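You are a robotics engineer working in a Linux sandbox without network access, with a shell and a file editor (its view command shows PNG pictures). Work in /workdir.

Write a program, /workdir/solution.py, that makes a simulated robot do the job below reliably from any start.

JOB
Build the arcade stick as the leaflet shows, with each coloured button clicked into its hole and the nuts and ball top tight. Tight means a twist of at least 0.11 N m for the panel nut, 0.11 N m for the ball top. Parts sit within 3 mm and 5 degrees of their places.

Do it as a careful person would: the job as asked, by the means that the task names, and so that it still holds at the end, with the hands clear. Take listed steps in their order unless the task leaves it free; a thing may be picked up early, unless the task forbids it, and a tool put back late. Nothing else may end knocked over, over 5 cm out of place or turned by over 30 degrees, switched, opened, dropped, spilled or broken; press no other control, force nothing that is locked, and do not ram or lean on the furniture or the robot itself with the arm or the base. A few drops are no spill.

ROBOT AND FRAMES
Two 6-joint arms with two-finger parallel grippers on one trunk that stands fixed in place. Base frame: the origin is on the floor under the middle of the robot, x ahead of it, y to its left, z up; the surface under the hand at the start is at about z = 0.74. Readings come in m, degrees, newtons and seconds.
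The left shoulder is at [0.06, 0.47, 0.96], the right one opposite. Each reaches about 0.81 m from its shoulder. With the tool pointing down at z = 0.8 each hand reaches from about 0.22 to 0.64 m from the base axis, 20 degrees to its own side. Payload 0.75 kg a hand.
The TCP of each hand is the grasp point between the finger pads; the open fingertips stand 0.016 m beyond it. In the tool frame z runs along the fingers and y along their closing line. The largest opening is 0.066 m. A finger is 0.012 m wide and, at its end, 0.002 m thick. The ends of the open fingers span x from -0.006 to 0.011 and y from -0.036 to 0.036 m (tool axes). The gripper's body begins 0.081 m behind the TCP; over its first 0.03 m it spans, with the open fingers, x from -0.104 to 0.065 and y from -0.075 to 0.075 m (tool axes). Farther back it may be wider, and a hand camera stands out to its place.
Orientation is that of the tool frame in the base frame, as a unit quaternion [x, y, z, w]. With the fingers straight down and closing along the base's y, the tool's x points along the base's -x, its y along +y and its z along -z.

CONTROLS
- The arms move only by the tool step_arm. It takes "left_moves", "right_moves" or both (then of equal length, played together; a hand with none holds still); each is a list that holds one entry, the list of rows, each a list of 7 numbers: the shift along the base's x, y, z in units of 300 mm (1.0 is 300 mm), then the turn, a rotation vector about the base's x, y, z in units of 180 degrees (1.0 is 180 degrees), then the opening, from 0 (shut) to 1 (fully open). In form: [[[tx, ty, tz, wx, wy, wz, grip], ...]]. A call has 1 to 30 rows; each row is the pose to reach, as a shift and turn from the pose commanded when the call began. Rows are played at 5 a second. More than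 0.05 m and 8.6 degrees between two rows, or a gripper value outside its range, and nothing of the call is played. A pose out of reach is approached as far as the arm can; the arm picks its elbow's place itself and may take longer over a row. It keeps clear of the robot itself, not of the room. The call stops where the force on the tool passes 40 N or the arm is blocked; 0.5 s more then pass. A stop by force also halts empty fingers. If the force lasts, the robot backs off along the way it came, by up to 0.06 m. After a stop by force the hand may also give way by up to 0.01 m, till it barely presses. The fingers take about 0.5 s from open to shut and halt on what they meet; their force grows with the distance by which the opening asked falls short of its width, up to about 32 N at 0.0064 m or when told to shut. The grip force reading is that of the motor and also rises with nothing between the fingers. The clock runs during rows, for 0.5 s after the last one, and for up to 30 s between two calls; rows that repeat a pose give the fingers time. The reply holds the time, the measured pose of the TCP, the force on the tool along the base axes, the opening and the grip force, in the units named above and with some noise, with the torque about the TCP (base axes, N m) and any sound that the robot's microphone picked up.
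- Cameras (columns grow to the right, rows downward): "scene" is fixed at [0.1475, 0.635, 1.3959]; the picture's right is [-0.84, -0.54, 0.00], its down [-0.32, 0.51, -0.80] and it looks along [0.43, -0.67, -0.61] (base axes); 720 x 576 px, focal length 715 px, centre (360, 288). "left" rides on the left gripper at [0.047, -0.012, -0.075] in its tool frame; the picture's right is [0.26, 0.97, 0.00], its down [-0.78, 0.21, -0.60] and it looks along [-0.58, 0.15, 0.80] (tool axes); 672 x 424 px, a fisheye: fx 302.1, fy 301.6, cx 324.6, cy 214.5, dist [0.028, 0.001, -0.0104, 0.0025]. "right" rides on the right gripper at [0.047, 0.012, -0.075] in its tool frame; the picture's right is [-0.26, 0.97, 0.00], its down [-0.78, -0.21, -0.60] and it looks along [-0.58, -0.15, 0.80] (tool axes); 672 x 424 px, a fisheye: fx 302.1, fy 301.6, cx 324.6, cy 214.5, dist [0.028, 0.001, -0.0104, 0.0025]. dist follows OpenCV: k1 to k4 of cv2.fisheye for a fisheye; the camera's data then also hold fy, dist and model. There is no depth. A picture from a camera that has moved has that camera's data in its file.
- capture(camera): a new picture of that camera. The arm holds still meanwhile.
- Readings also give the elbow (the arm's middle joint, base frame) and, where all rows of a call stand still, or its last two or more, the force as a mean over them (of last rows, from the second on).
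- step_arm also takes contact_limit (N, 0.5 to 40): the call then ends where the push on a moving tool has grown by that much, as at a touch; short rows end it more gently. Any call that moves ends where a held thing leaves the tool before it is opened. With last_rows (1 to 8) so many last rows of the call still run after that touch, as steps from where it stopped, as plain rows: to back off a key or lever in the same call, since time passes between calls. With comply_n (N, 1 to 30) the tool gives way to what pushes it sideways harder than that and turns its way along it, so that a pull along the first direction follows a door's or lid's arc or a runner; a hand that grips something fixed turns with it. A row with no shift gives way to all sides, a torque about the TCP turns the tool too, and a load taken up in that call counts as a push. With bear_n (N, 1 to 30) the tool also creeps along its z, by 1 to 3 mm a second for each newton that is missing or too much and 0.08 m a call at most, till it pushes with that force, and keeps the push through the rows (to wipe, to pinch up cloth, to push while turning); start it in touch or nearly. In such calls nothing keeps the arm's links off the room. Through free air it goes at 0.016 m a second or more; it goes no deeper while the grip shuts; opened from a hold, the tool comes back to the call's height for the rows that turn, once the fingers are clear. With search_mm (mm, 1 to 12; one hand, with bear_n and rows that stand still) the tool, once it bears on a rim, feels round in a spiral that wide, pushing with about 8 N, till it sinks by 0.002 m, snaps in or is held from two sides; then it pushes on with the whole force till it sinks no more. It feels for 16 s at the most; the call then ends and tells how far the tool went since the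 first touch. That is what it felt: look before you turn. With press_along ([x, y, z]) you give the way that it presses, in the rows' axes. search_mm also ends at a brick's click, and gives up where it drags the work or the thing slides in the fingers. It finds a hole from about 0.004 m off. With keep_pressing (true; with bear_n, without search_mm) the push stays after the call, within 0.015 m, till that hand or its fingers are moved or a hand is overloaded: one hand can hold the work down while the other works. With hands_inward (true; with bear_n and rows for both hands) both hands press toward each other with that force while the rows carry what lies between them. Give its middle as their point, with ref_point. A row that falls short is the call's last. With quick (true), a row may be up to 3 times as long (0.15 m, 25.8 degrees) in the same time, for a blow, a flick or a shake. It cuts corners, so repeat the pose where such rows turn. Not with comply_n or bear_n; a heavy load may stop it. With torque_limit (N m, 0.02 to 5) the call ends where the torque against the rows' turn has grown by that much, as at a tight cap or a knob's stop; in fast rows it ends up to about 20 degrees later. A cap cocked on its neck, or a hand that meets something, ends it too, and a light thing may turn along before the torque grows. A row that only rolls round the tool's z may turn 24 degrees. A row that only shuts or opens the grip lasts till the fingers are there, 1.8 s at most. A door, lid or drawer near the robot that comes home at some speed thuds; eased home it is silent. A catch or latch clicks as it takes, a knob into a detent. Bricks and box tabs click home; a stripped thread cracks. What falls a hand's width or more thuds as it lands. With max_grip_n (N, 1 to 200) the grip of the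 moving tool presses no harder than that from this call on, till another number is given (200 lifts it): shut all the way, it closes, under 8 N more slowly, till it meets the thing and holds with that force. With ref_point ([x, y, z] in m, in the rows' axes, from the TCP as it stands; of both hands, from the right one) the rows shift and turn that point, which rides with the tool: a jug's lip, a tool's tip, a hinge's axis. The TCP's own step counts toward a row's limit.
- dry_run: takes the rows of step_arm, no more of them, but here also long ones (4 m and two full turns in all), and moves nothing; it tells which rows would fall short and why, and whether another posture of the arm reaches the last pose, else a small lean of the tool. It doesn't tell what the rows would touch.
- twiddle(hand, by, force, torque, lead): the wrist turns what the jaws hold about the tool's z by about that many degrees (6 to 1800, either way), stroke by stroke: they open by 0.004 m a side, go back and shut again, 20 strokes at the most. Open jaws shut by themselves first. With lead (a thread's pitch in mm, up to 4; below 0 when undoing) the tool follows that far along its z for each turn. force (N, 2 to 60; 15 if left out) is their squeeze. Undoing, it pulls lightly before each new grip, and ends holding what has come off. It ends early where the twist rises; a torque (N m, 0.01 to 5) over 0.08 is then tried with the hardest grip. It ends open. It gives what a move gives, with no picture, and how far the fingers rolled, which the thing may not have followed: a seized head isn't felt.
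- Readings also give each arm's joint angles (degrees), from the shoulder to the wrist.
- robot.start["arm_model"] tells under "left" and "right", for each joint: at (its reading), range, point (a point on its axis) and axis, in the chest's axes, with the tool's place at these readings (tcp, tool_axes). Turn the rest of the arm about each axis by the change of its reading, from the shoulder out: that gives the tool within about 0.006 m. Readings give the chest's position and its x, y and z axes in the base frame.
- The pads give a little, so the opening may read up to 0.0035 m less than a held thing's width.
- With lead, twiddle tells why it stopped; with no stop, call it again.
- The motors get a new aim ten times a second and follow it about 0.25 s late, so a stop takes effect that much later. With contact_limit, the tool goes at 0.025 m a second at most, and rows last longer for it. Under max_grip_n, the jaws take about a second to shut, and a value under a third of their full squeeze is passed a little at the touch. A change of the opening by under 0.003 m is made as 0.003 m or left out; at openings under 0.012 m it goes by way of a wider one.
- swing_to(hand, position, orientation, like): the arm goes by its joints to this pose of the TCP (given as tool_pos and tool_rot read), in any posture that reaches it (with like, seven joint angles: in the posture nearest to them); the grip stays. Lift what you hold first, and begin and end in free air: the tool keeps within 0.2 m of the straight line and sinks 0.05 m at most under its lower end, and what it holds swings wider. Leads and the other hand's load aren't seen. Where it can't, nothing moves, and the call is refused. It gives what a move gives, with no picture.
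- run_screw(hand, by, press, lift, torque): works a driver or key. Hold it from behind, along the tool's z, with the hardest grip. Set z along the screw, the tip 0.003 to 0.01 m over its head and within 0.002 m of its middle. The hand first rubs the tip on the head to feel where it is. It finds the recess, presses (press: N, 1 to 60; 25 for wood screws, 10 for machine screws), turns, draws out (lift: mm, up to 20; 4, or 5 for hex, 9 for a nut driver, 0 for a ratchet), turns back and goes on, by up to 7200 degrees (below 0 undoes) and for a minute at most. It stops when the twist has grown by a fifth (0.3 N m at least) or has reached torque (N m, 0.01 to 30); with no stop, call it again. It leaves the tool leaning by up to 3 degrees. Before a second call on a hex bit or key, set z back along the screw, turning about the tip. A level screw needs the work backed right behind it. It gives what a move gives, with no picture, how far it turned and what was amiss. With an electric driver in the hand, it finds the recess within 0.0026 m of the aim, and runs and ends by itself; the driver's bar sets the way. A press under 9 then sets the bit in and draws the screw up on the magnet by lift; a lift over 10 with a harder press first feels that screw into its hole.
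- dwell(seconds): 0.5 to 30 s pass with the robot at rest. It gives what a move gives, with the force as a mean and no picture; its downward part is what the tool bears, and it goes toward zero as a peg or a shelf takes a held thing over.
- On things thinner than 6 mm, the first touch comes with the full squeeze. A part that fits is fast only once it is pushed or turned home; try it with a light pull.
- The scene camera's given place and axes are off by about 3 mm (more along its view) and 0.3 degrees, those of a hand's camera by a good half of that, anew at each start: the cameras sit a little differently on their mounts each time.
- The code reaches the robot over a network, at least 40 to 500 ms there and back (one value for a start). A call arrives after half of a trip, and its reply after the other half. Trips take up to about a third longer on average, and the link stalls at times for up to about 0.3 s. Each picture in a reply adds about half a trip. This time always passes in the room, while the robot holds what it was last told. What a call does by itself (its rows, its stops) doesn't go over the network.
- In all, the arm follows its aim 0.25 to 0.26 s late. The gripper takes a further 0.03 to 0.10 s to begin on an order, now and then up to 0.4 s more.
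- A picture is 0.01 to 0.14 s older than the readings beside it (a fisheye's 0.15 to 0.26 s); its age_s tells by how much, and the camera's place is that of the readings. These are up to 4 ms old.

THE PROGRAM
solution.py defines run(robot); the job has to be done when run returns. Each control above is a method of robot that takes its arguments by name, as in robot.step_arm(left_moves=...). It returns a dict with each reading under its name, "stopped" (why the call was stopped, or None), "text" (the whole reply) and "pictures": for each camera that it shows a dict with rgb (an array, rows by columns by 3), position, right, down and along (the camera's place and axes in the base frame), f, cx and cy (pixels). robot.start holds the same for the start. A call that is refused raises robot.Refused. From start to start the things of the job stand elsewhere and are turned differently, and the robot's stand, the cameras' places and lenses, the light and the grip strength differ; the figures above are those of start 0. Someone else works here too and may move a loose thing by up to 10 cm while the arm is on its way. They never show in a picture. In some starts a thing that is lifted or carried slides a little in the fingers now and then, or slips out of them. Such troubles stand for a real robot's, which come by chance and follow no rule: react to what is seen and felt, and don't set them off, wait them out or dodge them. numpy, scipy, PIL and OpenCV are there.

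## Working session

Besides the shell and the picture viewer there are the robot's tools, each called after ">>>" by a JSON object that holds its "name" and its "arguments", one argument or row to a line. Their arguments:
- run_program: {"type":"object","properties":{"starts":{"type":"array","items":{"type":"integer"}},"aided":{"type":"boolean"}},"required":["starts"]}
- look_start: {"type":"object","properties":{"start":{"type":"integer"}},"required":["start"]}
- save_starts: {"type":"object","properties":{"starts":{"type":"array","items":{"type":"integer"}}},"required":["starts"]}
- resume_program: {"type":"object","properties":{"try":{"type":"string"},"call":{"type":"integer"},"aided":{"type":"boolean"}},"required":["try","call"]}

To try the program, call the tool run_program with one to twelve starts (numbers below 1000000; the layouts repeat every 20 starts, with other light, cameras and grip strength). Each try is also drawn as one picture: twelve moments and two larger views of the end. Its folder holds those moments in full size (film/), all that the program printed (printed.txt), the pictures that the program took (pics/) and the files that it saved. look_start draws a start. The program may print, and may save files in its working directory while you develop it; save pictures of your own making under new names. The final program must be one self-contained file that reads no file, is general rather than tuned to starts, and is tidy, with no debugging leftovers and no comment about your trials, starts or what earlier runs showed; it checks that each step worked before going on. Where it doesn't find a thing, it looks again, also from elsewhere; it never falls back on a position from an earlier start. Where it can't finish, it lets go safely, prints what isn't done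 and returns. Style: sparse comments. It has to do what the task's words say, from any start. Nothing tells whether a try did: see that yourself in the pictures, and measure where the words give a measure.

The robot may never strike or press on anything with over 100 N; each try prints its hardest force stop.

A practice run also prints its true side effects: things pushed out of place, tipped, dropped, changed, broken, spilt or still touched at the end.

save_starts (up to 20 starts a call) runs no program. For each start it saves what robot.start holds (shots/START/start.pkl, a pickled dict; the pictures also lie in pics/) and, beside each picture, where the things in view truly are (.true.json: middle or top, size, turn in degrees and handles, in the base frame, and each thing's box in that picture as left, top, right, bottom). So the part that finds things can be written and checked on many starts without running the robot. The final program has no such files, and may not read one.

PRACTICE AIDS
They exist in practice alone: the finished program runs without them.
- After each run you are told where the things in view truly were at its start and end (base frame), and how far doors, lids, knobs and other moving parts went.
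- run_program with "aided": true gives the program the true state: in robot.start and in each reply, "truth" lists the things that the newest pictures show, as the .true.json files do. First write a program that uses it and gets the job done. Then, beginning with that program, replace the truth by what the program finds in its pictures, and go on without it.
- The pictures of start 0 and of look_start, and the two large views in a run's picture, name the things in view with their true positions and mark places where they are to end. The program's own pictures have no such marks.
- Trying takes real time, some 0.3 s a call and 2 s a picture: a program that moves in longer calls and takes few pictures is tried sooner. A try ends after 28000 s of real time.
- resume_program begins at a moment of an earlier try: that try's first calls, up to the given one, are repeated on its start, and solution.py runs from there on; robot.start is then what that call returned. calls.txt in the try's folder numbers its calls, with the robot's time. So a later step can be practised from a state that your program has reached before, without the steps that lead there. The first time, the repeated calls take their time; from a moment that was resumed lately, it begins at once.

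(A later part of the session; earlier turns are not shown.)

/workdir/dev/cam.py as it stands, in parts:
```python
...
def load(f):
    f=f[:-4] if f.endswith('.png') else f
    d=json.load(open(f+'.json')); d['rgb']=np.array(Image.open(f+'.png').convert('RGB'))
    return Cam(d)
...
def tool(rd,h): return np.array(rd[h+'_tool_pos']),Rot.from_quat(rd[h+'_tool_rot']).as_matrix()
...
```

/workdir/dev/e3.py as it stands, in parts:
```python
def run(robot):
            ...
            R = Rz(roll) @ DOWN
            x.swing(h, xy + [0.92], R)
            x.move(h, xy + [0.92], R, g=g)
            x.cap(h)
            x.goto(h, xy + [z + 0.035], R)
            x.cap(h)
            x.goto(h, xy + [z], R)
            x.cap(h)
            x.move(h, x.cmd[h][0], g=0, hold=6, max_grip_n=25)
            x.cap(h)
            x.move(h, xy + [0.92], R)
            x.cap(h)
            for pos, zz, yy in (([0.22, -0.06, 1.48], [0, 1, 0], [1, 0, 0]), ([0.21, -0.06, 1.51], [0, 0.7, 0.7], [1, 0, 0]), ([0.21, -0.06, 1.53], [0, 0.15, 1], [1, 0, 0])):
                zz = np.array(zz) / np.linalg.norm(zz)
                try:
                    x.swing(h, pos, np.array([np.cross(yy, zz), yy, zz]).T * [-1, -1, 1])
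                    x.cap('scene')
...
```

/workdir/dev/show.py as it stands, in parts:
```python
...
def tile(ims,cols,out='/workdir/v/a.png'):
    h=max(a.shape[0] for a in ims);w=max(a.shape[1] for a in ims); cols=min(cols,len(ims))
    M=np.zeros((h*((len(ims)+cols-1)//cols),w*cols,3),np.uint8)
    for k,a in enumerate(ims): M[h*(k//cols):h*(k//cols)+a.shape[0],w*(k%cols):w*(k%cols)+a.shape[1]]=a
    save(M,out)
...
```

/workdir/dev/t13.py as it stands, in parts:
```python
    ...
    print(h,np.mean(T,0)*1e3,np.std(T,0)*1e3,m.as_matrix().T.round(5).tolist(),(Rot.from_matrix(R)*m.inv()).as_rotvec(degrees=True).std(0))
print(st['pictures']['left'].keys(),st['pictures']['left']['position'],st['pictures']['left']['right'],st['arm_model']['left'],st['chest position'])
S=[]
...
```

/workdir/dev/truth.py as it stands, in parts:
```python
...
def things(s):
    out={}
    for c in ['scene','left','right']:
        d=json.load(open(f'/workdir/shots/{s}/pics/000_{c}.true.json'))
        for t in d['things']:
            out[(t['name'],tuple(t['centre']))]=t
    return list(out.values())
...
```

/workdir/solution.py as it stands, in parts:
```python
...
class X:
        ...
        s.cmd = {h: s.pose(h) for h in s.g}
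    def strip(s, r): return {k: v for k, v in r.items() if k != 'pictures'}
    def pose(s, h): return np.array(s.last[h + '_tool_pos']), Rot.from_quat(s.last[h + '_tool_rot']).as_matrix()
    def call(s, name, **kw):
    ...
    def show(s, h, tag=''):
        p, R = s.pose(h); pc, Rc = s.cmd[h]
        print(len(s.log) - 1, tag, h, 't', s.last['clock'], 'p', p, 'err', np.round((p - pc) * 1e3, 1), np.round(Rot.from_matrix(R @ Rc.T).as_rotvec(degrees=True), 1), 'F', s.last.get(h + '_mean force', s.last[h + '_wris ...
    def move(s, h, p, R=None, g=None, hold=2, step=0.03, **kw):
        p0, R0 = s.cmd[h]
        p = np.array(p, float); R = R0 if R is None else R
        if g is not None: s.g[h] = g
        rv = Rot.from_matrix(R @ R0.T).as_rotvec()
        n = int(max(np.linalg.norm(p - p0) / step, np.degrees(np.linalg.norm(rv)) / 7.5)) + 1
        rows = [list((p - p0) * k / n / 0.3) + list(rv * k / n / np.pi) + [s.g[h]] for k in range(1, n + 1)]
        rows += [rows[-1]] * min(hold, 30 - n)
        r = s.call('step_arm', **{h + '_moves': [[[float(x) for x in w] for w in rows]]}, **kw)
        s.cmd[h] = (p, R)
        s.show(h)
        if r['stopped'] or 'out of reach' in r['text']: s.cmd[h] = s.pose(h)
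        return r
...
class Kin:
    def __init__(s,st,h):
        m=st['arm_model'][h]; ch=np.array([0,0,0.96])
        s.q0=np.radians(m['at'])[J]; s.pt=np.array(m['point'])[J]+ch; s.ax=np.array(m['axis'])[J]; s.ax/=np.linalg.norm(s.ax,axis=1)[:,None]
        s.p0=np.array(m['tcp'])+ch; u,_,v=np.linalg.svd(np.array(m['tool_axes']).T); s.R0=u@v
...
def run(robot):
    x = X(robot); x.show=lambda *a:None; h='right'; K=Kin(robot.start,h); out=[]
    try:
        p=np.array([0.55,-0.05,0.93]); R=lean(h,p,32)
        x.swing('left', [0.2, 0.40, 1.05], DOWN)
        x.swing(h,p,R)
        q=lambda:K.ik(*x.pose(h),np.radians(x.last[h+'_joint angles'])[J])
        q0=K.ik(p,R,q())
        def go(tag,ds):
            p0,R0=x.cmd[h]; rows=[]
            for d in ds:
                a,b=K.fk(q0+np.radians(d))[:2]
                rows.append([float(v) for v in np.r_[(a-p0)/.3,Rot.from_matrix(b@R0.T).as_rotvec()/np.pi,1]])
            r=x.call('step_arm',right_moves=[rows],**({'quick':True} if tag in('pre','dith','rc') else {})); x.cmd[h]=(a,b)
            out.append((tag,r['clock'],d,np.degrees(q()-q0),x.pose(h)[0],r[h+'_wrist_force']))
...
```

View /workdir/v/a.png

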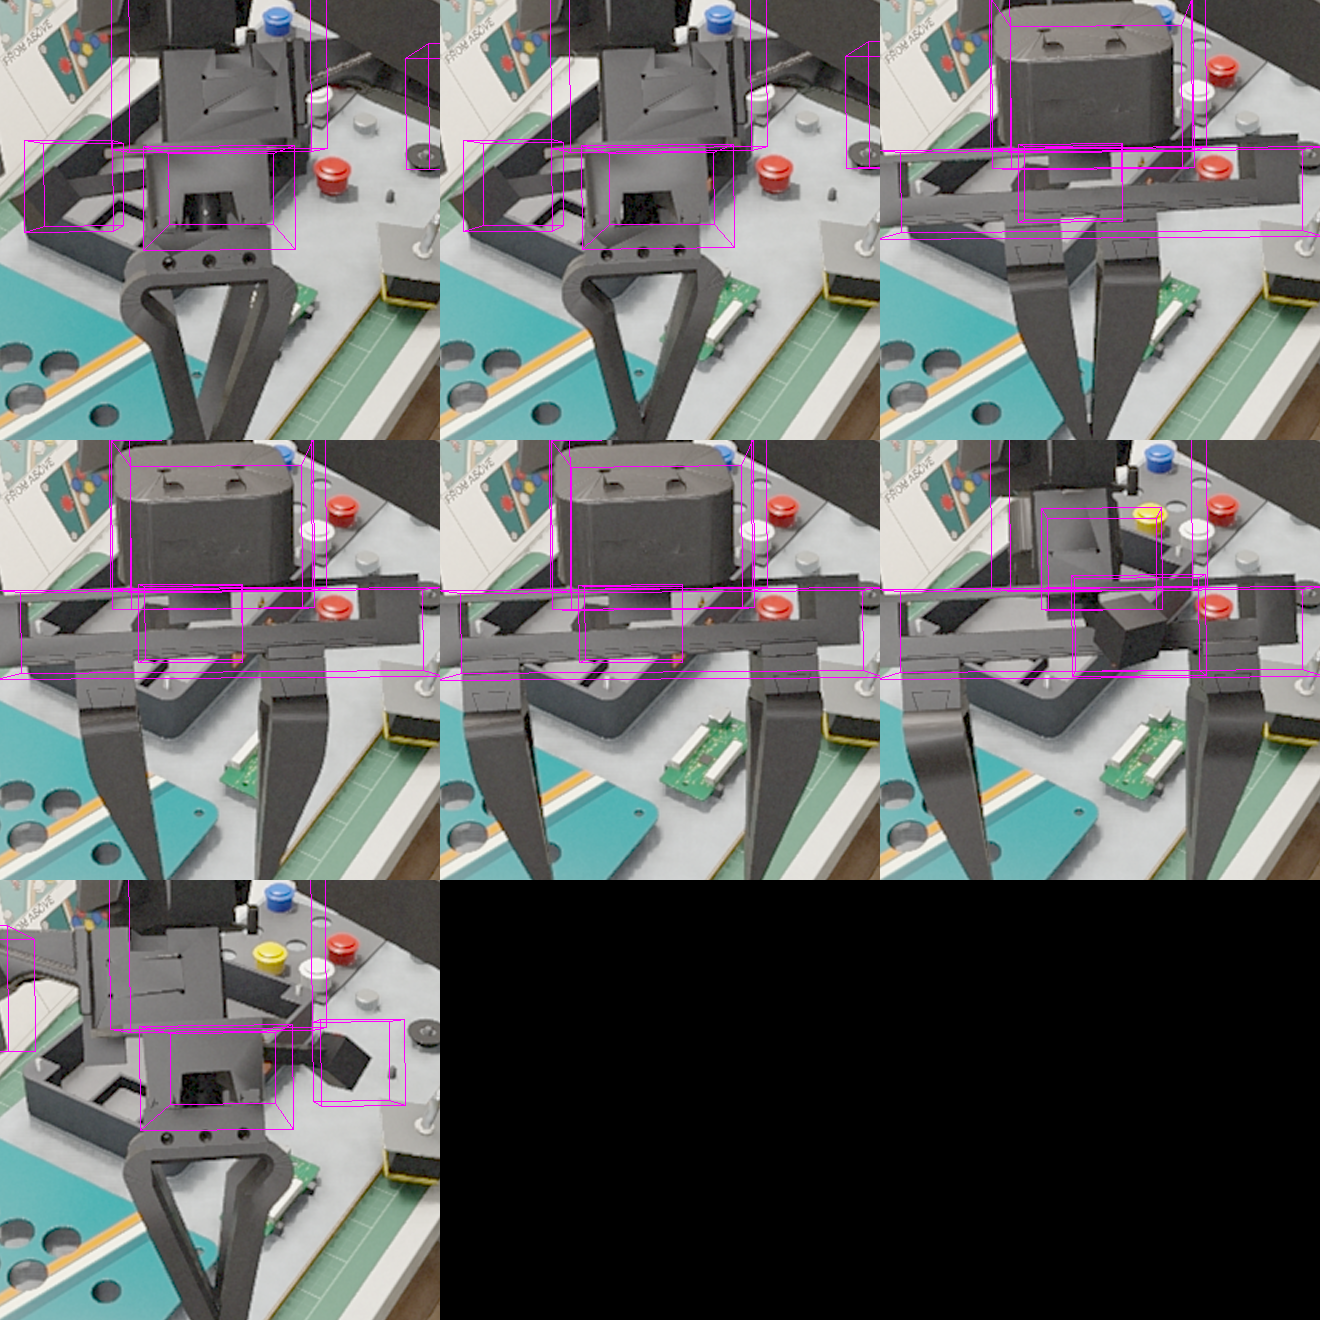

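```bash
mkdir -p /workdir/dev/src; cd /workdir/dev/src; cat > a_geom.py <<'E'
"""Builds the arcade stick. Places are in the kit frame: the base's axes, with x and y from the case's middle."""
import copy
import itertools

import cv2
import numpy as np
from scipy import ndimage
from scipy.spatial.transform import Rotation

MM = 1e-3
DEG = np.pi / 180
EX, EY, EZ = np.eye(3)
norm = np.linalg.norm


class Trouble(Exception):
    """A step did not work out."""


def rot(v):
    return cv2.Rodrigues(np.asarray(v, float))[0]


def rotvec(R):
    return Rotation.from_matrix(R).as_rotvec()


def unit(v):
    return v / np.maximum(norm(v, axis=-1, keepdims=True), 1e-12)


def frame(p=(0, 0, 0), R=np.eye(3)):
    T = np.eye(4)
    T[:3, :3], T[:3, 3] = R, p
    return T


def inv(T):
    return frame(-T[:3, :3].T @ T[:3, 3], T[:3, :3].T)


def apply(T, P):
    return np.asarray(P) @ T[:3, :3].T + T[:3, 3]


def moved(T, d, pivot=None):
    """T shifted by d[:3] and turned by d[3:] about the pivot, its own origin if none is given."""
    pivot = T[:3, 3] if pivot is None else pivot
    R = rot(d[3:])
    return frame(pivot + d[:3] + R @ (T[:3, 3] - pivot), R @ T[:3, :3])


def shifted(T, v):
    return frame(T[:3, 3] + v, T[:3, :3])


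def gap(A, B):
    return np.r_[A[:3, 3] - B[:3, 3], rotvec(A[:3, :3] @ B[:3, :3].T)]


def angle(a, b):
    return np.arccos(np.clip(unit(a) @ unit(b), -1, 1))


def wrap(a, period=2 * np.pi):
    return (a + period / 2) % period - period / 2


def heading(v):
    return np.arctan2(v[1], v[0])


def level(a):
    return np.array([np.cos(a), np.sin(a), 0.0])


def spread(shift, turn):
    """Covariance of a pose from its deviations in mm and degrees."""
    return np.diag(np.r_[np.broadcast_to(shift, 3) * MM, np.broadcast_to(turn, 3) * DEG] ** 2 + 1e-12)


class View:
    """A picture with its lens and its camera's pose."""

    def __init__(self, picture, pose):
        self.rgb, self.pose = picture['rgb'], pose
        self.focal = np.array([picture['f'], picture.get('fy', picture['f'])])
        self.centre = np.array([picture['cx'], picture['cy']])
        self.dist = picture['dist'] if picture.get('model') == 'fisheye' else None
        self.smooth = cv2.GaussianBlur(self.rgb.astype(np.float32) / 255, (0, 0), 0.8) ** 0.8
        self.gx = cv2.Sobel(self.smooth, cv2.CV_32F, 1, 0, scale=1 / 8)
        self.gy = cv2.Sobel(self.smooth, cv2.CV_32F, 0, 1, scale=1 / 8)
        self.free = np.zeros(self.rgb.shape[:2], bool)
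        self.free[3:-3, 3:-3] = True
        if self.dist is not None:
            v, u = np.indices(self.free.shape)
            self.free &= np.hypot(u - self.centre[0], v - self.centre[1]) < 325
        self.maps = {}

    @property
    def eye(self):
        return self.pose[:3, 3]

    def bend(self, t):
        return np.polyval(list(self.dist[::-1]) + [1], t * t)

    def project(self, P):
        q = (np.asarray(P) - self.eye) @ self.pose[:3, :3]
        if self.dist is None:
            return q[..., :2] / np.maximum(q[..., 2:], 1e-3) * self.focal + self.centre
        r = np.maximum(norm(q[..., :2], axis=-1), 1e-9)
        t = np.arctan2(r, q[..., 2])
        return q[..., :2] * (t * self.bend(np.minimum(t, 1.4)) / r)[..., None] * self.focal + self.centre

    def ray(self, uv):
        m = (np.asarray(uv, float) - self.centre) / self.focal
        if self.dist is None:
            return unit(np.concatenate([m, np.ones_like(m[..., :1])], -1)) @ self.pose[:3, :3].T
        t = bent = norm(m, axis=-1, keepdims=True)
        for _ in range(5):
            t = bent / self.bend(t)
        return np.concatenate([unit(m) * np.sin(t), np.cos(t)], -1) @ self.pose[:3, :3].T

    def hit(self, uv, z):
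        d = self.ray(uv)
        return self.eye + d * ((z - self.eye[2]) / d[..., 2:])

    def shows(self, uv):
        h, w = self.free.shape
        i = np.round(uv).astype(int)
        return self.free[np.clip(i[..., 1], 0, h - 1), np.clip(i[..., 0], 0, w - 1)]

    @staticmethod
    def sample(image, uv):
        grid = uv.reshape(-1, uv.shape[-2], 2).astype(np.float32)
        return cv2.remap(image, grid, None, cv2.INTER_LINEAR).reshape(uv.shape[:-1] + image.shape[2:])

    def normals(self, P, T):
        uv = self.project(P)
        t = unit(self.project(P + T * 1e-4) - uv)
        return uv, np.stack([t[..., 1], -t[..., 0]], -1)

    def flow(self, P, pivot):
        """How the points move in the picture as their body shifts and turns about the pivot."""
        steps = [np.broadcast_to(e, P.shape) for e in np.eye(3)] + [np.cross(e, P - pivot) for e in np.eye(3)]
        return np.moveaxis(self.project(P + 1e-5 * np.array(steps)) - self.project(P), 0, -1) / 1e-5

    def edge_score(self, uv, n, blur):
        """How well edges with these normals show at these pixels."""
        if blur not in self.maps:
            xx, yy, xy = (self.gx ** 2).sum(2), (self.gy ** 2).sum(2), (self.gx * self.gy).sum(2)
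            size, way = np.sqrt(xx + yy), np.arctan2(2 * xy, xx - yy)
            size = np.clip((size - 0.008) / 0.045, 0, 1) * self.free
            maps = np.array([cv2.GaussianBlur(size * np.maximum(np.cos(way - np.float32(k * np.pi / 4)), 0) ** 4, (0, 0), blur)
                             for k in range(8)])
            self.maps[blur] = maps - 0.7 * maps.mean(0)
        h, w = self.free.shape
        i = (uv + 0.5).astype(np.int32)
        way = np.round(np.arctan2(n[..., 1], n[..., 0]) / (np.pi / 8)).astype(int) % 8
        return self.maps[blur][way, np.clip(i[..., 1], 0, h - 1), np.clip(i[..., 0], 0, w - 1)]

    def find_edges(self, uv, n, reach):
        """Distance to the likeliest edge along each normal, and its weight."""
        o = np.arange(-reach - 0.5, reach + 0.51, 0.5)
        line = uv[:, None] + o[:, None] * n[:, None]
        gx, gy = self.sample(self.gx, line), self.sample(self.gy, line)
        nx, ny = n[:, 0, None, None], n[:, 1, None, None]
        across, along = norm(gx * nx + gy * ny, axis=2), norm(gx * ny - gy * nx, axis=2)
        mid = across[:, 1:-1]
        peak = (mid >= across[:, :-2]) & (mid > across[:, 2:]) & (mid > 1.5 * along[:, 1:-1]) & (mid > 0.01)
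        score = peak * np.sqrt(np.minimum(mid, 0.12)) * np.exp(-0.5 * (o[1:-1] / (0.6 * reach)) ** 2)
        k, i = score.argmax(1) + 1, np.arange(len(uv))
        a, b, c = across[i, k - 1], across[i, k], across[i, k + 1]
        found = score.max(1) > 0
        return found * (o[k] + 0.25 * (a - c) / np.minimum(a - 2 * b + c, -1e-9)), found * np.minimum(b / 0.04, 1)


class Shape:
    """Edges, round sides and solid blocks of a body. Sizes are given in mm."""

    def __init__(self, step=3.0):
        self.step = step
        self.P, self.T, self.W = np.zeros((0, 3)), np.zeros((0, 3)), np.zeros(0)
        self.boxes, self.drums, self.sides, self.balls = [], [], [], []

    def add(self, P, T, weight):
        self.P, self.T = np.vstack([self.P, P * MM]), np.vstack([self.T, np.broadcast_to(T, P.shape)])
        self.W = np.r_[self.W, np.full(len(P), weight)]

    def line(self, a, b, weight=1.0):
        a, b = np.array(a, float), np.array(b, float)
        n = max(2, int(norm(b - a) / self.step))
        self.add(a + (b - a) * ((np.arange(n) + 0.5) / n)[:, None], unit(b - a), weight)

    def loop(self, corners, z, weight=1.0):
        for a, b in zip(corners, corners[1:] + corners[:1]):
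            self.line((*a, z), (*b, z), weight)

    def circle(self, centre, r, weight=1.0, start=0.0, span=2 * np.pi):
        n = max(int(1.6 * span), int(r * span / self.step))
        a = start + span * (np.arange(n) + 0.5) / n
        self.add(np.array(centre) + r * np.c_[np.cos(a), np.sin(a), 0 * a], np.c_[-np.sin(a), np.cos(a), 0 * a], weight)

    def outline(self, x, y, z, r=0.0, weight=1.0):
        for k in range(2):
            self.line((x[k], y[0] + r, z), (x[k], y[1] - r, z), weight)
            self.line((x[0] + r, y[k], z), (x[1] - r, y[k], z), weight)
        if r > 2:
            for k, c in enumerate([(x[1] - r, y[1] - r), (x[0] + r, y[1] - r), (x[0] + r, y[0] + r), (x[1] - r, y[0] + r)]):
                self.circle((*c, z), r, weight, k * np.pi / 2, np.pi / 2)

    def solid(self, x, y, z):
        self.boxes.append(np.sort(np.array([x, y, z], float)).T * MM)

    def box(self, x, y, z, weight=1.0):
        self.solid(x, y, z)
        for h in z:
            self.outline(x, y, h, 0, weight)
        for c in itertools.product(x, y):
            self.line((*c, z[0]), (*c, z[1]), weight)

    def drum(self, r, z, at=(0, 0), rims=(1.0, 1.0), weight=1.0):
        self.drums.append(np.array([*at, r, *z]) * MM)
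        if weight:
            self.sides.append((self.drums[-1], weight))
        for h, w in zip(z, rims):
            if w:
                self.circle((*at, h), r, w)

    def edges(self, eye):
        """Points, tangents and weights of the edges, with the outlines of round parts as the eye sees them."""
        P, T, W = [self.P], [self.T], [self.W]
        for (x, y, r, z0, z1), weight in self.sides:
            d = eye[:2] - (x, y)
            if norm(d) > 1.2 * r:
                n = max(1, int((z1 - z0) / MM / self.step))
                for a in heading(d) + np.array([-1, 1]) * np.arccos(r / norm(d)):
                    P.append(r * level(a) + np.c_[np.full(n, x), np.full(n, y), z0 + (z1 - z0) * (np.arange(n) + 0.5) / n])
                    T.append(np.tile(EZ, (n, 1)))
                    W.append(np.full(n, weight))
        for centre, r in self.balls:
            d = eye - centre
            e1 = unit(np.cross(d, (0.3, 0.5, 0.1)))
            e2, a, k = np.cross(unit(d), e1), np.arange(60)[:, None] * np.pi / 30, r * r / (d @ d)
            P.append(centre + k * d + r * np.sqrt(1 - k) * (np.cos(a) * e1 + np.sin(a) * e2))
            T.append(np.cos(a) * e2 - np.sin(a) * e1)
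            W.append(np.ones(60))
        return np.vstack(P), np.vstack(T), np.concatenate(W)

    def hides(self, P, eye, grow=-0.3 * MM):
        """Which points lie behind the solids."""
        d = (eye - P)[:, None] + 1e-12
        hidden = np.zeros(len(P), bool)
        if self.boxes:
            B = np.array(self.boxes)
            a, b = (B[:, 0] - grow - P[:, None]) / d, (B[:, 1] + grow - P[:, None]) / d
            hidden |= (np.maximum(np.minimum(a, b).max(2), 0) < np.minimum(np.maximum(a, b).min(2), 1)).any(1)
        if self.drums:
            x, y, r, z0, z1 = np.array(self.drums).T
            px, py, dd = P[:, :1] - x, P[:, 1:2] - y, (d[..., :2] ** 2).sum(2)
            mid = -(px * d[..., 0] + py * d[..., 1]) / dd
            half = np.sqrt(np.maximum(mid ** 2 - (px ** 2 + py ** 2 - (r + grow) ** 2) / dd, 0))
            a, b = (z0 - grow - P[:, 2:]) / d[..., 2], (z1 + grow - P[:, 2:]) / d[..., 2]
            first = np.maximum(np.maximum(np.minimum(a, b), mid - half), 0)
            hidden |= (first < np.minimum(np.minimum(np.maximum(a, b), mid + half), 1)).any(1)
        for centre, r in self.balls:
            t = np.clip(((centre - P) * d[:, 0]).sum(1) / (d[:, 0] ** 2).sum(1), 0, 1)
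            hidden |= norm(P + t[:, None] * d[:, 0] - centre, axis=1) < r + grow
        return hidden

    def distance(self, P):
        """Distance of each point from the solids, below zero inside."""
        best = np.full(len(P), 1.0)
        parts = []
        if self.boxes:
            B = np.array(self.boxes)
            parts.append(np.maximum(B[:, 0] - P[:, None], P[:, None] - B[:, 1]))
        if self.drums:
            x, y, r, z0, z1 = np.array(self.drums).T
            parts.append(np.stack([np.hypot(P[:, :1] - x, P[:, 1:2] - y) - r, np.maximum(z0 - P[:, 2:], P[:, 2:] - z1)], -1))
        for out in parts:
            best = np.minimum(best, (norm(np.maximum(out, 0), axis=2) + np.minimum(out.max(2), 0)).min(1))
        for centre, r in self.balls:
            best = np.minimum(best, norm(P - centre, axis=1) - r)
        return best


class Thing:
    def __init__(self, kind, shape, pose, colour=None):
        self.kind, self.shape, self.pose, self.colour = kind, shape, pose, colour
        self.fitted = False

    @property
    def at(self):
        return self.pose[:3, 3]

    @property
    def axis(self):
        return self.pose[:3, 2]

    def put(self, pose):
        other = copy.copy(self)
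        other.pose = pose
        return other


def seen_edges(view, things, others=()):
    """The edges of the things that neither they, the others nor the fingers hide."""
    parts = []
    for thing in things:
        P, T, W = thing.shape.edges(apply(inv(thing.pose), view.eye))
        parts.append((apply(thing.pose, P), T @ thing.pose[:3, :3].T, W))
    P, T, W = (np.concatenate(x) for x in zip(*parts))
    keep = np.nonzero(view.shows(view.project(P)))[0]
    for group, grow in ((things, -0.3 * MM), (others, 0.7 * MM)):
        for thing in group:
            back = inv(thing.pose)
            keep = keep[~thing.shape.hides(apply(back, P[keep]), apply(back, view.eye), grow)]
    return P[keep], T[keep], W[keep]


class Fit:
    """The motion d about a pivot that lays model edges on those of the pictures."""

    def __init__(self, views, sets, pivot, cov, d, reaches):
        self.pivot, prior = pivot, np.linalg.inv(cov)
        for reach in reaches:
            motion, rows = moved(np.eye(4), d, pivot), []
            for view, (P, T, W) in zip(views, sets):
                P = apply(motion, P)
                uv, n = view.normals(P, T @ motion[:3, :3].T)
                off, w = view.find_edges(uv, n, reach)
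                rows.append((np.einsum('ij,ijk->ik', n, view.flow(P, pivot + d[:3])), off, w * W, W))
            J, off, w, W = (np.concatenate(x) for x in zip(*rows))
            step = np.zeros(6)
            for scale in (0.5, 0.35, 0.3):
                soft = w / (1 + ((off - J @ step) / (scale * reach)) ** 2) ** 2
                self.info = (J.T * soft) @ J
                step = np.linalg.solve(self.info + prior, (J.T * soft) @ off - prior @ d)
            d = d + step
        self.d, self.cov, self.count = d, np.linalg.inv(self.info + prior), W.sum()
        self.matched = (w * np.exp(-((off - J @ step) / 0.9) ** 2)).sum()
        self.share = self.matched / self.count
        self.merit = self.matched - 0.5 * d @ prior @ d
        self.unbiased = d + np.linalg.solve(self.info + np.linalg.inv(spread(30, 10)), prior @ d)


def guesses(views, sets, pivot, cov, count):
    """The likeliest motions on a grid over the directions in which the picture is most in doubt."""
    sizes, axes = np.linalg.eigh(cov)
    root = axes * np.sqrt(np.maximum(sizes, 0))
    thin = max(1, sum(len(s[0]) for s in sets) // 350)
    data = [(view, *view.normals(P[::thin], T[::thin]), view.flow(P[::thin], pivot), W[::thin])
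            for view, (P, T, W) in zip(views, sets)]
    A = np.vstack([np.einsum('ij,ijk->ik', n, flow) for _, _, n, flow, _ in data]) @ root
    _, pixels, ways = np.linalg.svd(A / np.sqrt(len(A)), full_matrices=False)
    for step in (1.5, 2.5, 4.0, 6.0):
        halves = (2.7 * pixels[:4] / step + 0.5).astype(int)
        if np.prod(2 * halves + 1) < 9000:
            break
    grid = np.stack(np.meshgrid(*[np.arange(-h, h + 1) for h in halves], indexing='ij'), -1) * step / pixels[:4]
    D = grid @ ways[:4] @ root.T
    score = sum(view.edge_score(uv + (D @ flow.reshape(-1, 6).T).reshape(D.shape[:-1] + (-1, 2)), n, max(1.5, 0.8 * step)) @ W
                for view, uv, n, flow, W in data)
    score = score * np.exp(-0.015 * (grid ** 2).sum(-1))
    peak = score == ndimage.maximum_filter(score, 3)
    return D[peak][np.argsort(-score[peak])[:count]], step


def align(views, things, cov, others=(), pivot=None, tries=3):
    """Fits things, as one rigid body, to the pictures; None where too little of them is in view."""
    pivot = things[0].at if pivot is None else pivot

    def edges(d):
        there = [t.put(moved(t.pose, d, pivot)) for t in things]
        back = inv(moved(np.eye(4), d, pivot))
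        found = [(v, seen_edges(v, there, others)) for v in views]
        found = [(v, (apply(back, P), T @ back[:3, :3].T, W)) for v, (P, T, W) in found if len(P) > 5]
        return tuple(zip(*found)) if sum(len(s[0]) for _, s in found) > 15 else None

    data = edges(np.zeros(6))
    if data is None:
        return None
    starts, step = guesses(*data, pivot, cov, tries)
    best = max((Fit(*data, pivot, cov, d, (2 * step + 1, step + 2, 3, 2)) for d in starts), key=lambda f: f.merit)
    data = edges(best.d)
    return data and Fit(*data, pivot, cov, best.d, (3, 2, 2))
E
cat > b_arm.py <<'E'


FINGER = np.array([(16, -3, 6.9, 0, 2.1), (-15, -14.5, 14, 3, 15.5), (-30, -20, 21, 4.6, 21),
                   (-42, -27, 31, 5, 24), (-58, -25, 28, 5, 25), (-78, -22, 24, 5, 25)]) * MM
MOUNT = frame((0.047, 0.012, -0.075), rot(EZ * 14.85 * DEG * -1) @ rot(EY * -36.63 * DEG) @ rot(EZ * 90 * DEG))
LIMITS = np.array([(-100, 150), (-90, 67.5), (24, 165), (-150, 150), (12, 121), (-171, 171)]) * DEG
OPEN = 0.066


def finger_corners(width, side):
    return np.array([[(x, side * (y + width / 2), z) for x in (x0, x1) for y in (y0, y1)] for z, x0, x1, y0, y1 in FINGER])


def finger_shape(width):
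    shape, w = Shape(1.5), width / MM / 2
    for s in (1, -1):
        shape.line((3.8, s * w, 16), (-1.6, s * w, 16), 2.0)
        shape.line((7.2, s * (w + 2.9), 14.1), (13.1, s * (w + 15.5), -15))
        shape.line((-3.5, s * (w + 0.15), 14.2), (-19.5, s * (w + 4.6), -30))
    return shape


def tool_turn(way, lean, roll=0.0):
    """Tool axes for fingers that lean from straight down toward the heading; with no roll the camera is under them."""
    return rot(EZ * way) @ rot(EY * (np.pi - lean)) @ rot(EZ * roll)


class Arm:
    """One arm: its kinematics, what pictures have taught about its errors, and moves that allow for its friction."""

    PRIOR = np.r_[np.array([1.0, 1.0, 1.0, 2.5, 2.5, 2.5]) * DEG, [4 * MM] * 3, [0.4 * DEG] * 2, [1 * MM] * 3, [0.2 * DEG] * 3,
                  [0.025] * 4, [0.2 * DEG] * 3]
    LOCAL = spread(0.6, 0.15)
    STIFF = np.array([200.0, 200.0, 200.0, 30.0, 30.0, 30.0])

    def __init__(self, robot, name, origin):
        self.robot, self.name, self.origin = robot, name, origin
        self.side = 1 if name == 'right' else -1
        self.signs = np.array([self.side, 1, 1, self.side, 1, self.side])
        model = robot.start['arm_model'][name]
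        shoulder, elbow, wrist = (np.array(model['point'][k]) for k in (1, 3, 5))
        self.shoulder = shoulder + np.round(robot.start['chest position'], 3) - origin
        self.links = norm(elbow - shoulder), norm(wrist - elbow), norm(model['tcp'] - wrist)
        self.crook = angle(elbow - shoulder, EZ) - abs(model['at'][1]) * DEG if model['at'][1] > 0 else 0
        out = level(self.side * model['at'][0] * DEG)
        self.crook = np.arctan2((elbow - shoulder) @ out, (elbow - shoulder)[2]) - model['at'][1] * DEG
        mirror = np.diag([1.0, self.side, 1, 1])
        self.mount = mirror @ MOUNT @ np.diag([self.side, 1.0, 1, 1])
        self.offsets, self.seen = np.zeros(6), []
        self.solve()
        self.sag = np.array([0, -1.3, -0.5, 0, 0, 0]) * DEG
        self.band = np.array([0.1, 0.88, 0.35, 0.05, 0.1, 0.1]) * DEG
        self.way = np.zeros(6)
        self.opening, self.held, self.grasp = OPEN, None, None
        self.read(robot.start)
        self.aim = self.forward(self.q)[0]

    def forward(self, q):
        """Tool pose, Jacobian and joint places."""
        yaw = rot(EZ * q[0])
        fore = yaw @ rot(EY * (q[1] + q[2]))
        elbow = self.shoulder + self.links[0] * yaw @ (np.sin(q[1] + self.crook), 0, np.cos(q[1] + self.crook))
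        wrist = elbow + self.links[1] * fore[:, 2]
        hand = fore @ rot(EZ * q[3]) @ rot(EY * q[4])
        tcp = wrist + self.links[2] * hand[:, 2]
        axes = np.array([EZ, yaw[:, 1], yaw[:, 1], fore[:, 2], hand[:, 1], hand[:, 2]])
        places = np.array([self.shoulder, self.shoulder, elbow, wrist, wrist, wrist])
        return frame(tcp, hand @ rot(EZ * q[5])), np.vstack([np.cross(axes, tcp - places).T, axes.T]), places

    def inverse(self, T):
        a, b, c = self.links
        w = T[:3, 3] - c * T[:3, 2] - self.shoulder
        d = min(norm(w), a + b - 1e-5)
        upper = angle(w, EZ) - np.arccos(np.clip((a * a + d * d - b * b) / (2 * a * d), -1, 1))
        fore = upper + np.pi - np.arccos(np.clip((a * a + b * b - d * d) / (2 * a * b), -1, 1))
        R = (rot(EZ * heading(w)) @ rot(EY * fore)).T @ T[:3, :3]
        return np.array([heading(w), upper - self.crook, fore - upper + self.crook, np.arctan2(R[1, 2], R[0, 2]),
                         np.arccos(np.clip(R[2, 2], -1, 1)), np.arctan2(R[2, 1], -R[2, 0])])

    def room(self, T):
        """How far the joints stay from their limits at this pose, in radians."""
        q = self.inverse(T) - self.offsets
        return np.minimum(q - LIMITS[:, 0], LIMITS[:, 1] - q).min()

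    def basis(self, q):
        """The modelled pose, and how each of the arm's unknown errors would move it."""
        T, J, places = self.forward(q + self.offsets)
        R, tcp, wrist = T[:3, :3], T[:3, 3], places[3]
        tips = [np.r_[np.cross(e, tcp - self.shoulder), e] for e in (EX, EY)]
        lever = [-np.cross(J[3:, j], x - places[j])[2] for j, x in ((1, wrist), (2, tcp), (3, tcp), (4, tcp))]
        hand = (tcp + wrist) / 2 + 0.01 * R[:, 0]
        slack = [np.tanh(-np.cross(J[3:, j], hand - wrist)[2] / 0.01) for j in (3, 4, 5)]
        return T, np.c_[J, np.eye(6)[:, :3], np.transpose(tips), np.kron(np.eye(2), R), J[:, 1:5] * lever, J[:, 3:] * slack]

    def nearness(self, q):
        return np.array([np.exp(-0.5 * (norm(q - s[0]) / 0.3) ** 2) for s in self.seen])

    def solve(self):
        """Gaussian regression of the tool poses seen in pictures on the joint readings."""
        n = len(self.seen)
        self.theta, self.alpha = np.zeros(len(self.PRIOR)), np.zeros((n, 6))
        for _ in range(2 if n else 0):
            poses, F = zip(*[self.basis(q) for q, _, _ in self.seen])
            self.F = np.vstack(F)
            mean = np.r_[-self.offsets, self.theta[6:] * 0]
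            y = np.concatenate([gap(s[1], T) for s, T in zip(self.seen, poses)]) - self.F @ mean
            K = (self.F * self.PRIOR ** 2) @ self.F.T + np.kron([self.nearness(s[0]) for s in self.seen], self.LOCAL)
            for i, s in enumerate(self.seen):
                K[6 * i:6 * i + 6, 6 * i:6 * i + 6] += s[2] + spread(0.15, 0.03) * min(n - i, 6)
            self.gain = np.linalg.inv(K)
            self.alpha = (self.gain @ y).reshape(n, 6)
            self.theta = mean + self.PRIOR ** 2 * (self.F.T @ self.alpha.ravel())
            self.offsets = self.offsets + self.theta[:6]
            self.theta[:6] = 0

    def learn(self, pose, cov):
        self.seen = [s for s in self.seen if norm(s[0] - self.q) > 0.03 or np.trace(s[2]) < 0.3 * np.trace(cov)]
        self.seen.append((self.q.copy(), pose, cov))
        if len(self.seen) > 60:
            self.seen.pop(int(np.argmax([self.nearness(s[0]).sum() for s in self.seen[:-12]])))
        self.solve()

    def error(self, q):
        T, F = self.basis(q)
        return T, F @ self.theta + self.LOCAL @ (self.nearness(q) @ self.alpha)

    def doubt(self):
        F = self.basis(self.q)[1]
        cov = (F * self.PRIOR ** 2) @ F.T + self.LOCAL
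        if self.seen:
            k = (F * self.PRIOR ** 2) @ self.F.T + np.kron(self.nearness(self.q), self.LOCAL)
            cov = cov - k @ self.gain @ k.T
        return cov + spread(0.4, 0.1)

    @property
    def pose(self):
        return moved(*self.error(self.q))

    @property
    def at(self):
        return self.pose[:3, 3]

    def joints(self, T):
        """The readings at which the tool truly stands at T."""
        q = self.inverse(T) - self.offsets
        for _ in range(2):
            q = self.inverse(moved(T, -self.error(q)[1])) - self.offsets
        return q

    def read(self, reply):
        self.reply = reply
        name = self.name
        q = np.delete(reply[name + '_joint angles'], 2) * self.signs * DEG
        told = frame(reply[name + '_tool_pos'] - self.origin, Rotation.from_quat(reply[name + '_tool_rot']).as_matrix())
        T, J, _ = self.forward(q)
        weight = np.linalg.inv(spread(0.05, 0.05))
        self.q = q + np.linalg.solve(J.T @ weight @ J + np.eye(6) / (0.035 * DEG) ** 2, J.T @ weight @ gap(told, T))
        self.width = reply[name + '_gripper_width']
        self.force = np.array(reply.get(name + '_mean force', reply[name + '_wrist_force']))
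        if self.held:
            self.held.pose = self.pose @ self.grasp

    def send(self, aims, **options):
        """Plays (joint aim, opening) rows, adding rows where a step is too long. False if the call was stopped."""
        rows, last, opening = [], self.aim, self.opening
        for q, width in aims:
            T = self.forward(q)[0]
            d = gap(T, last)
            n = int(max(norm(d[:3]) / 0.047, norm(d[3:]) / (8.3 * DEG))) + 1
            rows += [(moved(last, d * k / n), width) for k in range(1, n + 1)]
            last = T
        while rows:
            part, rows = rows[:30], rows[30:]
            moves = [[float(x) for x in (*(gap(T, self.aim) / np.repeat([0.3, np.pi], 3)), np.clip(w / OPEN, 0, 1))] for T, w in part]
            reply = self.robot.step_arm(**{self.name + '_moves': [moves]}, **options)
            self.aim, self.opening = part[-1]
            self.read(reply)
            if reply['stopped'] or 'out of reach' in reply['text']:
                self.aim = self.forward(self.q)[0]
                return False
        return True

    def rows(self, path, width=None, start=None):
        """Aims that lead the joints along the path, each pushed to the edge of its friction band."""
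        aims, last = [], self.q if start is None else start
        if start is None:
            self.way = np.zeros(6)
        for q in path:
            self.way = np.clip(self.way + (q - last) / (0.03 * DEG), -1, 1)
            aims.append((q + self.sag + self.band * self.way, self.opening if width is None else width))
            last = q
        return aims

    def follow(self, path, width=None, free=True, **options):
        """Follows a joint path and comes to rest in the middle of the friction bands."""
        aims = self.rows(list(path) + [path[-1]] * 2, width)
        done = self.send(aims + [(path[-1] + self.sag, aims[-1][1])], **options)
        if done and free:
            miss = np.clip(path[-1] - self.q, -0.5 * DEG, 0.5 * DEG)
            self.sag += 0.3 * miss
            self.band = np.maximum(self.band + 0.3 * miss * self.way, 0)
        return done

    def line(self, T, speed, start=None):
        start = self.pose if start is None else start
        d = gap(T, start)
        n = int(max(norm(d[:3]) / speed / 0.2, norm(d[3:]) / (6 * DEG))) + 1
        ease = [k / n for k in range(1, n)] + ([1 - 0.3 / n] if n > 1 else []) + [1]
        return [self.joints(moved(start, d * s)) for s in ease]

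    def move(self, T, speed=0.1, width=None, free=True, **options):
        return self.follow(self.line(T, speed), width, free, **options)

    def settle(self, T, within=0.4 * MM, tries=5):
        for _ in range(tries):
            d = gap(T, self.pose)
            if norm(d[:3] * (1, 1, 0.5)) < within and norm(d[3:]) < 0.35 * DEG:
                return True
            self.follow([self.joints(T)])
        return False

    def swing(self, T, width=None):
        """Goes by the joints; for free air."""
        q = self.joints(T)
        d = q - self.q
        n = int(max(np.abs(d * (2.5, 2.5, 1.5, 1, 1, 1)).max() / (7 * DEG), 1)) + 1
        return self.follow([self.q + d * (0.5 * s + 0.25 - 0.25 * np.cos(np.pi * s)) for s in np.arange(1, n + 1) / n], width)

    def jaws(self, width, force=None, rows=2):
        options = {'max_grip_n': force} if force else {}
        self.send([(self.inverse(self.aim), width)] * rows, **options)

    def take_over(self, T):
        """An absolute move, after which the commanded pose is known exactly."""
        self.read(self.robot.swing_to(hand=self.name, position=(T[:3, 3] + self.origin).tolist(),
                                      orientation=Rotation.from_matrix(T[:3, :3]).as_quat().tolist()))
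        self.aim = T

    def picture(self):
        return self.robot.capture(camera=self.name)['pictures'][self.name]

    def view(self):
        view = View(self.picture(), self.pose @ self.mount)
        view.tool, view.width = self.pose, self.width
        mask = np.zeros(view.free.shape, np.uint8)
        for side in (1, -1):
            corners = apply(view.tool, finger_corners(self.width, side))
            for V in np.concatenate([corners[:-1], corners[1:]], 1):
                between = V[:, None, None] + (V[:, None] - V[:, None, None]) * np.linspace(0, 1, 4)[:, None]
                cv2.fillConvexPoly(mask, cv2.convexHull(np.round(view.project(between.reshape(-1, 3))).astype(np.int32)), 1)
        view.free &= cv2.dilate(mask, np.ones((7, 7), np.uint8)) == 0
        return view

    def find_mount(self, shots):
        """Fits the camera's place on the hand to the fingertips in (picture, opening) shots."""
        views = [View(picture, self.mount) for picture, _ in shots]
        sets = [finger_shape(width).edges(EZ) for _, width in shots]
        pivot, cov = self.mount[:3, 3], spread(2.0, 0.15)
        starts, step = guesses(views, sets, pivot, cov, 4)
        fit = max((Fit(views, sets, pivot, cov, d, (6, 4, 3, 2, 2)) for d in starts), key=lambda f: f.merit)
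        if fit.share > 0.4:
            self.mount = inv(moved(np.eye(4), fit.d, pivot)) @ self.mount
        return fit
E
cat > c_kit.py <<'E'


TABLE, MAT, RIM = 0.740, 0.750, 0.797
STUDS = [(x, y) for y in (-104, 104) for x in (-64, 64)]
HOLES = [(u, v - 38 * near) for near in (0, 1) for u, v in ((-14, 20), (20, 32), (56, 32), (92, 26))]
COLOURS = ['blue', 'red', 'yellow', 'white', 'white', 'yellow', 'blue', 'red']
TRAY_HOLES = [(x, y) for y in (-182, -236, -290) for x in (-41, 11, 63) if (x, y) != (-41, -290)]
POCKET = (2.5, 70)


def case_shape():
    s = Shape(4.0)
    x, y, wall, top, floor = 79.3, 119.4, 3.8, 797, 755.6
    s.outline((-x, x), (-y, y), top, 14)
    s.outline((-x, x), (-y, y), 750, 14, 0.4)
    quarter = [(x - wall, 93.2), (53.2, 93.2), (53.2, y - wall)]
    inner = [(a * p[0], b * p[1]) for a, b in ((1, 1), (-1, 1), (-1, -1), (1, -1)) for p in quarter[::a * b]]
    s.loop(inner, top)
    s.loop(inner, floor, 0.5)
    for a in (1, -1):
        s.solid((a * x, a * (x - wall)), (14 - y, y - 14), (750, top))
        s.solid((14 - x, x - 14), (a * y, a * (y - wall)), (750, top))
        s.solid((POCKET[0] + a * 23, POCKET[0] + a * 25.5), (POCKET[1] - 25.5, POCKET[1] + 25.5), (floor, 770.5))
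        s.solid((POCKET[0] - 25.5, POCKET[0] + 25.5), (POCKET[1] + a * 23, POCKET[1] + a * 25.5), (floor, 770.5))
        for b in (1, -1):
            s.solid((a * 53.2, a * (x - wall)), (b * 93.2, b * (y - wall)), (750, top))
            s.drum(14, (750, top), (a * (x - 14), b * (y - 14)), (0, 0), 0)
    s.solid((wall - x, x - wall), (wall - y, y - wall), (750, floor))
    for half, z, weight in ((25.5, 770.5, 0.6), (23, 770.5, 0.6), (25.5, floor, 0.6), (23, floor, 0.6)):
        s.outline((POCKET[0] - half, POCKET[0] + half), (POCKET[1] - half, POCKET[1] + half), z, 0, weight)
    for at in STUDS:
        s.drum(3, (top, 807), at, (0, 0), 0.5)
    return s


def bench_shape():
    s = Shape(7.0)
    s.outline((-204.5, 94), (-330.2, 329.2), 750)
    s.solid((-204.5, 94), (-330.2, 329.2), (740, 750))
    s.outline((-63, 85.3), (-313.7, -160.7), 753, 0, 0.7)
    s.solid((-63, 85.3), (-313.7, -160.7), (750, 753))
    return s


def panel_shape():
    s = Shape(4.0)
    s.outline((-118, 118), (-78, 78), 3, 13.5)
    s.outline((-118, 118), (-78, 78), 0, 13.5, 0.4)
    s.solid((-118, 118), (-65, 65), (0, 3))
    s.solid((-105, 105), (-78, 78), (0, 3))
    for at in HOLES:
        s.circle((*at, 3), 14.9)
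    s.circle((-70, 2, 3), 10.8)
    for x, y in STUDS:
        s.circle((y, x, 3), 3.4)
        s.drum(13.5, (0, 3), (y, x), (0, 0), 0)
    return s
E
cat > ../harness.py <<'E'


import pickle as _pickle, sys as _sys, time as _time
LOG = []
_out = open('out.txt', 'w')
np.set_printoptions(precision=2, suppress=True, linewidth=220)
def say(*a):
    print(len(Spy.calls), *a, file=_out); _out.flush()
def keep(tag, **kw):
    kw = {k: (dict(rgb=v.rgb, pose=v.pose.copy(), focal=v.focal, centre=v.centre, dist=v.dist, free=np.packbits(v.free), tool=getattr(v, 'tool', None), width=getattr(v, 'width', None)) if isinstance(v, View) else copy.deepcopy(v)) for k, v in kw.items()}
    _pickle.dump((tag, len(Spy.calls), kw), _log); _log.flush()
_log = open('log.pkl', 'wb')
def mmdeg(d): return np.r_[d[:3] * 1e3, d[3:] / DEG]
class Spy:
    calls = []
    def __init__(s, robot): s.robot = robot; s.start = robot.start; s.Refused = robot.Refused; s.truth = robot.start.get('truth'); s.clock = 0
    def __getattr__(s, name):
        def call(**kw):
            r = getattr(s.robot, name)(**kw); Spy.calls.append(name)
            if r.get('truth'): s.truth = r['truth']
            s.clock = r.get('clock', s.clock)
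            extra = [l for l in r['text'].split('\n') if l.split(':')[0] not in r and 'joints allow' not in l]
            if name != 'capture' and (extra or r['stopped']): say('   >>', name, r['stopped'], extra)
            keep('call', name=name, kw=kw, reply={k: v for k, v in r.items() if k != 'pictures'})
            return r
        return call
E
cat > ../mk.sh <<'E'
#!/bin/bash
cd /workdir/dev; cat src/[a-x]_*.py > lib.py; cat lib.py harness.py $1 > /workdir/solution.py; python3 -m py_compile /workdir/solution.py
E
cd ..; cat src/[a-x]_*.py > lib.py; python3 - <<'E'
from lib import *
import pickle
np.set_printoptions(precision=4,suppress=True)
class R: pass
for s in (0,5):
  r=R(); r.start=pickle.load(open(f'/workdir/shots/{s}/start.pkl','rb'))
  for h in('left','right'):
    a=Arm(r,h,np.zeros(3)); print(a.links,a.crook/DEG,a.pose[:3,3]-r.start[h+'_tool_pos'],(a.inverse(a.pose)-a.q)/DEG,a.q/DEG,r.start[h+'_joint angles']); print(a.mount[:3].T.ravel())
E
```

```text
(np.float64(0.3058113470752843), np.float64(0.30009941686047975), np.float64(0.19972636280671613)) 11.225891595511369 [ 0. -0. -0.] [ 0.  0.  0.  0. -0.  0.] [-61.698   23.25    61.129   -0.0721  96.5522 -61.4924] [61.7, 23.3, 0.0, 61.1, 0.1, 96.5, 61.5]
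[-0.2563  0.9666 -0.     -0.7757 -0.2057 -0.5966 -0.5767 -0.1529  0.8025
  0.047  -0.012  -0.075 ]
(np.float64(0.3058514181755579), np.float64(0.299908202622069), np.float64(0.1997220568690399)) 11.235767280496788 [0. 0. 0.] [ 0.  0.  0. -0. -0. -0.] [30.5776  1.9443 95.1375 -0.0139 83.7835 30.4213] [30.6, 1.9, 0.0, 95.1, 0.0, 83.8, 30.4]
[ 0.2563  0.9666  0.     -0.7757  0.2057 -0.5966 -0.5767  0.1529  0.8025
  0.047   0.012  -0.075 ]
(np.float64(0.30583539690493644), np.float64(0.29999773332477025), np.float64(0.19973565029808774)) 11.225466216377276 [-0.  0. -0.] [ 0.  0. -0. -0.  0.  0.] [-57.8705  45.0438  37.3402   0.0078  98.6704 -57.5084] [57.9, 45.1, 0.0, 37.4, 0.0, 98.7, 57.5]
[-0.2563  0.9666 -0.     -0.7757 -0.2057 -0.5966 -0.5767 -0.1529  0.8025
  0.047  -0.012  -0.075 ]
(np.float64(0.3058346448654894), np.float64(0.2999777491748346), np.float64(0.1997182765797863)) 11.231653619142381 [-0.  0.  0.] [-0. -0. -0.  0.  0.  0.] [ 30.7401 -14.5975 106.9263  -0.1244  88.4753  30.6097] [30.8, -14.6, 0.0, 106.9, -0.1, 88.5, 30.6]
[ 0.2563  0.9666  0.     -0.7757  0.2057 -0.5966 -0.5767  0.1529  0.8025
  0.047   0.012  -0.075 ]
```

```bash
cd /workdir/dev; sed -i 's/rot(EZ \* 14.85 \* DEG \* -1)/rot(EZ * 14.85 * DEG)/; /self.crook = angle(elbow/d' src/b_arm.py; cat > common.py <<'E'


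class Dev:
    def __init__(self, robot):
        self.robot = robot = Spy(robot)
        b = [t for t in robot.start['truth'] if t['name'] == 'top panel'][0]['centre']
        self.origin = np.array([b[0] + 0.035, b[1] - 0.238, 0])
        self.left, self.right = Arm(robot, 'left', self.origin), Arm(robot, 'right', self.origin)
        self.case, self.bench = Thing('case', case_shape(), frame()), Thing('bench', bench_shape(), frame())
        self.panel = Thing('panel', panel_shape(), frame((-0.035, 0.238, 0.7638)))
        self.marks, self.others = [self.case, self.bench, self.panel], []
        for a in (self.left, self.right):
            a.take_over(self.home(a))

    def home(self, a):
        return frame(a.shoulder + (0.30, 0.05 * a.side, 0.02), tool_turn(0.2 * a.side, 0))

    def truth(self, name):
        return [(np.array(t['centre']) - self.origin, t['yaw'], t['tilt']) for t in self.robot.truth if name in t['name']]

    def outward(self, a, p, least=0, roll=0, twist=0):
        way = heading(np.array(p) - a.shoulder) + twist * DEG
        for lean in range(least, 62, 2):
            T = frame(p, tool_turn(way, lean * DEG, roll * DEG))
            if a.room(T) > 0 and a.room(shifted(T, 0.03 * EZ)) > 0: return T
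        raise Trouble('reach')

    def look(self, a, tag='look', learn=True):
        t = _time.time()
        v = a.view(); pivot = v.tool[:3, 3]
        f = align([v], self.marks, a.doubt(), self.others + ([a.held] if a.held else []), pivot)
        if f:
            ok = f.share > 0.3 and f.matched > 30
            if ok and learn: a.learn(inv(moved(np.eye(4), f.unbiased, pivot)) @ v.tool, np.linalg.inv(f.info * 0.4 + np.linalg.inv(spread(30, 10))))
            say(tag, a.name, 'at', a.at * 1e3, 'innov', mmdeg(-f.d), 'n %d m %d share %.2f' % (f.count, f.matched, f.share), 'sd', np.sqrt(np.diag(f.cov))[:3] * 1e3, 't %.2f' % (_time.time() - t), '' if ok else 'BAD')
        v.tool = a.pose; v.pose = v.tool @ a.mount
        keep(tag, view=v, hand=a.name, q=a.q, truth=self.robot.truth, origin=self.origin)
        return v

    def calibrate(self, a):
        s = a.side
        a.swing(self.outward(a, (-0.10, -0.16 * s, 0.90), 10))
        shots = []
        for w in (0.06, 0.025):
            a.jaws(w); shots.append((a.picture(), a.width))
        f = a.find_mount(shots); say('mount', a.name, mmdeg(f.d), f.share)
        a.jaws(0.05)
        for p, least, roll in (((0.0, -0.07 * s, 0.91), 10, 0), ((-0.05, -0.05 * s, 0.88), 25, 150 * s), ((0.04, -0.14 * s, 0.89), 0, -70 * s), ((0.06, -0.02 * s, 0.87), 35, 0), ((-0.06, -0.12 * s, 0.87), 0, 60 * s)):
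            try: a.swing(self.outward(a, p, least, roll))
            except Trouble: say('skip', p); continue
            self.look(a)
        say('offsets', a.offsets / DEG, 'sag', a.sag / DEG, 'band', a.band / DEG)

    def go(self, a, T, tag=''):
        a.move(T); errs = [mmdeg(gap(a.pose, T))[:3]]
        for k in range(4):
            if a.settle(T, tries=1): break
            errs.append(mmdeg(gap(a.pose, T))[:3])
        say('go', tag, *errs, mmdeg(gap(a.pose, T))[3:])
E
cat > e6.py <<'E'


def run(robot):
    d = Dev(robot)
    for a in (d.left, d.right):
        d.calibrate(a)
        s = a.side
        joy = d.truth('joystick')
        spots = [((-0.064, -0.104 * s, 0.835), 0, 0), ((0.064, -0.104 * s, 0.835), 0, 0), ((0.02, -0.02 * s, 0.835), 0, 0), ((-0.03, -0.02, 0.83), 0, 160 * s), ((-0.03, -0.06, 0.83), 0, 0)]
        spots += [((-0.13, 0.09, 0.81), 10, 0), ((-0.14, 0.09, 0.815), 20, 160 * s), ((-0.14, 0.09, 0.81), 0, 90), ((-0.14, 0.09, 0.81), 0, -90)] if s < 0 else []
        if s > 0: spots += [((-0.18, -0.04, 0.87), l, r) for l, r in ((0, 0), (20, 0), (0, 70), (0, -70), (0, 150), (25, 160))]
        for p, least, roll in spots:
            try: T = d.outward(a, p, least, roll)
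            except Trouble: continue
            a.move(shifted(a.pose, (0.9 - a.at[2]) * EZ)); a.swing(shifted(T, (0.9 - p[2]) * EZ))
            d.go(a, T); d.look(a); d.go(a, T); d.look(a)
        say('sag', a.sag / DEG, 'band', a.band / DEG)
        a.move(shifted(a.pose, 0.06 * EZ))
        if s < 0: a.swing(d.home(a))
    a = d.right
    for lean in (0, 35):
        T = d.outward(a, (-0.11, -0.09, 0.785), lean)
        a.swing(shifted(T, 0.1 * EZ), 0.0); d.go(a, T)
        for k in range(16):
            G = shifted(T, -(0.01 + 0.004 * k) * EZ)
            q = a.joints(G); aim = q + a.sag + a.band * np.sign(q - a.joints(shifted(G, 0.004 * EZ)))
            a.send([(aim, 0.0)] * 3)
            say('press', k, mmdeg(gap(a.pose, T)), 'F', a.force, 'e', (aim - a.q) / DEG, 'tau', a.forward(a.q)[1].T @ np.r_[a.force, a.reply['right_ft_torque']])
            if norm(a.force) > 25: break
        a.follow([a.q]); a.move(shifted(T, 0.1 * EZ), free=False)
E
cat > mk.sh <<'E'
#!/bin/bash
cd /workdir/dev; cat src/[a-x]_*.py > lib.py; cat lib.py harness.py "$@" > /workdir/solution.py; python3 -m py_compile /workdir/solution.py
E
./mk.sh common.py e6.py
```

```text
(no output)
```

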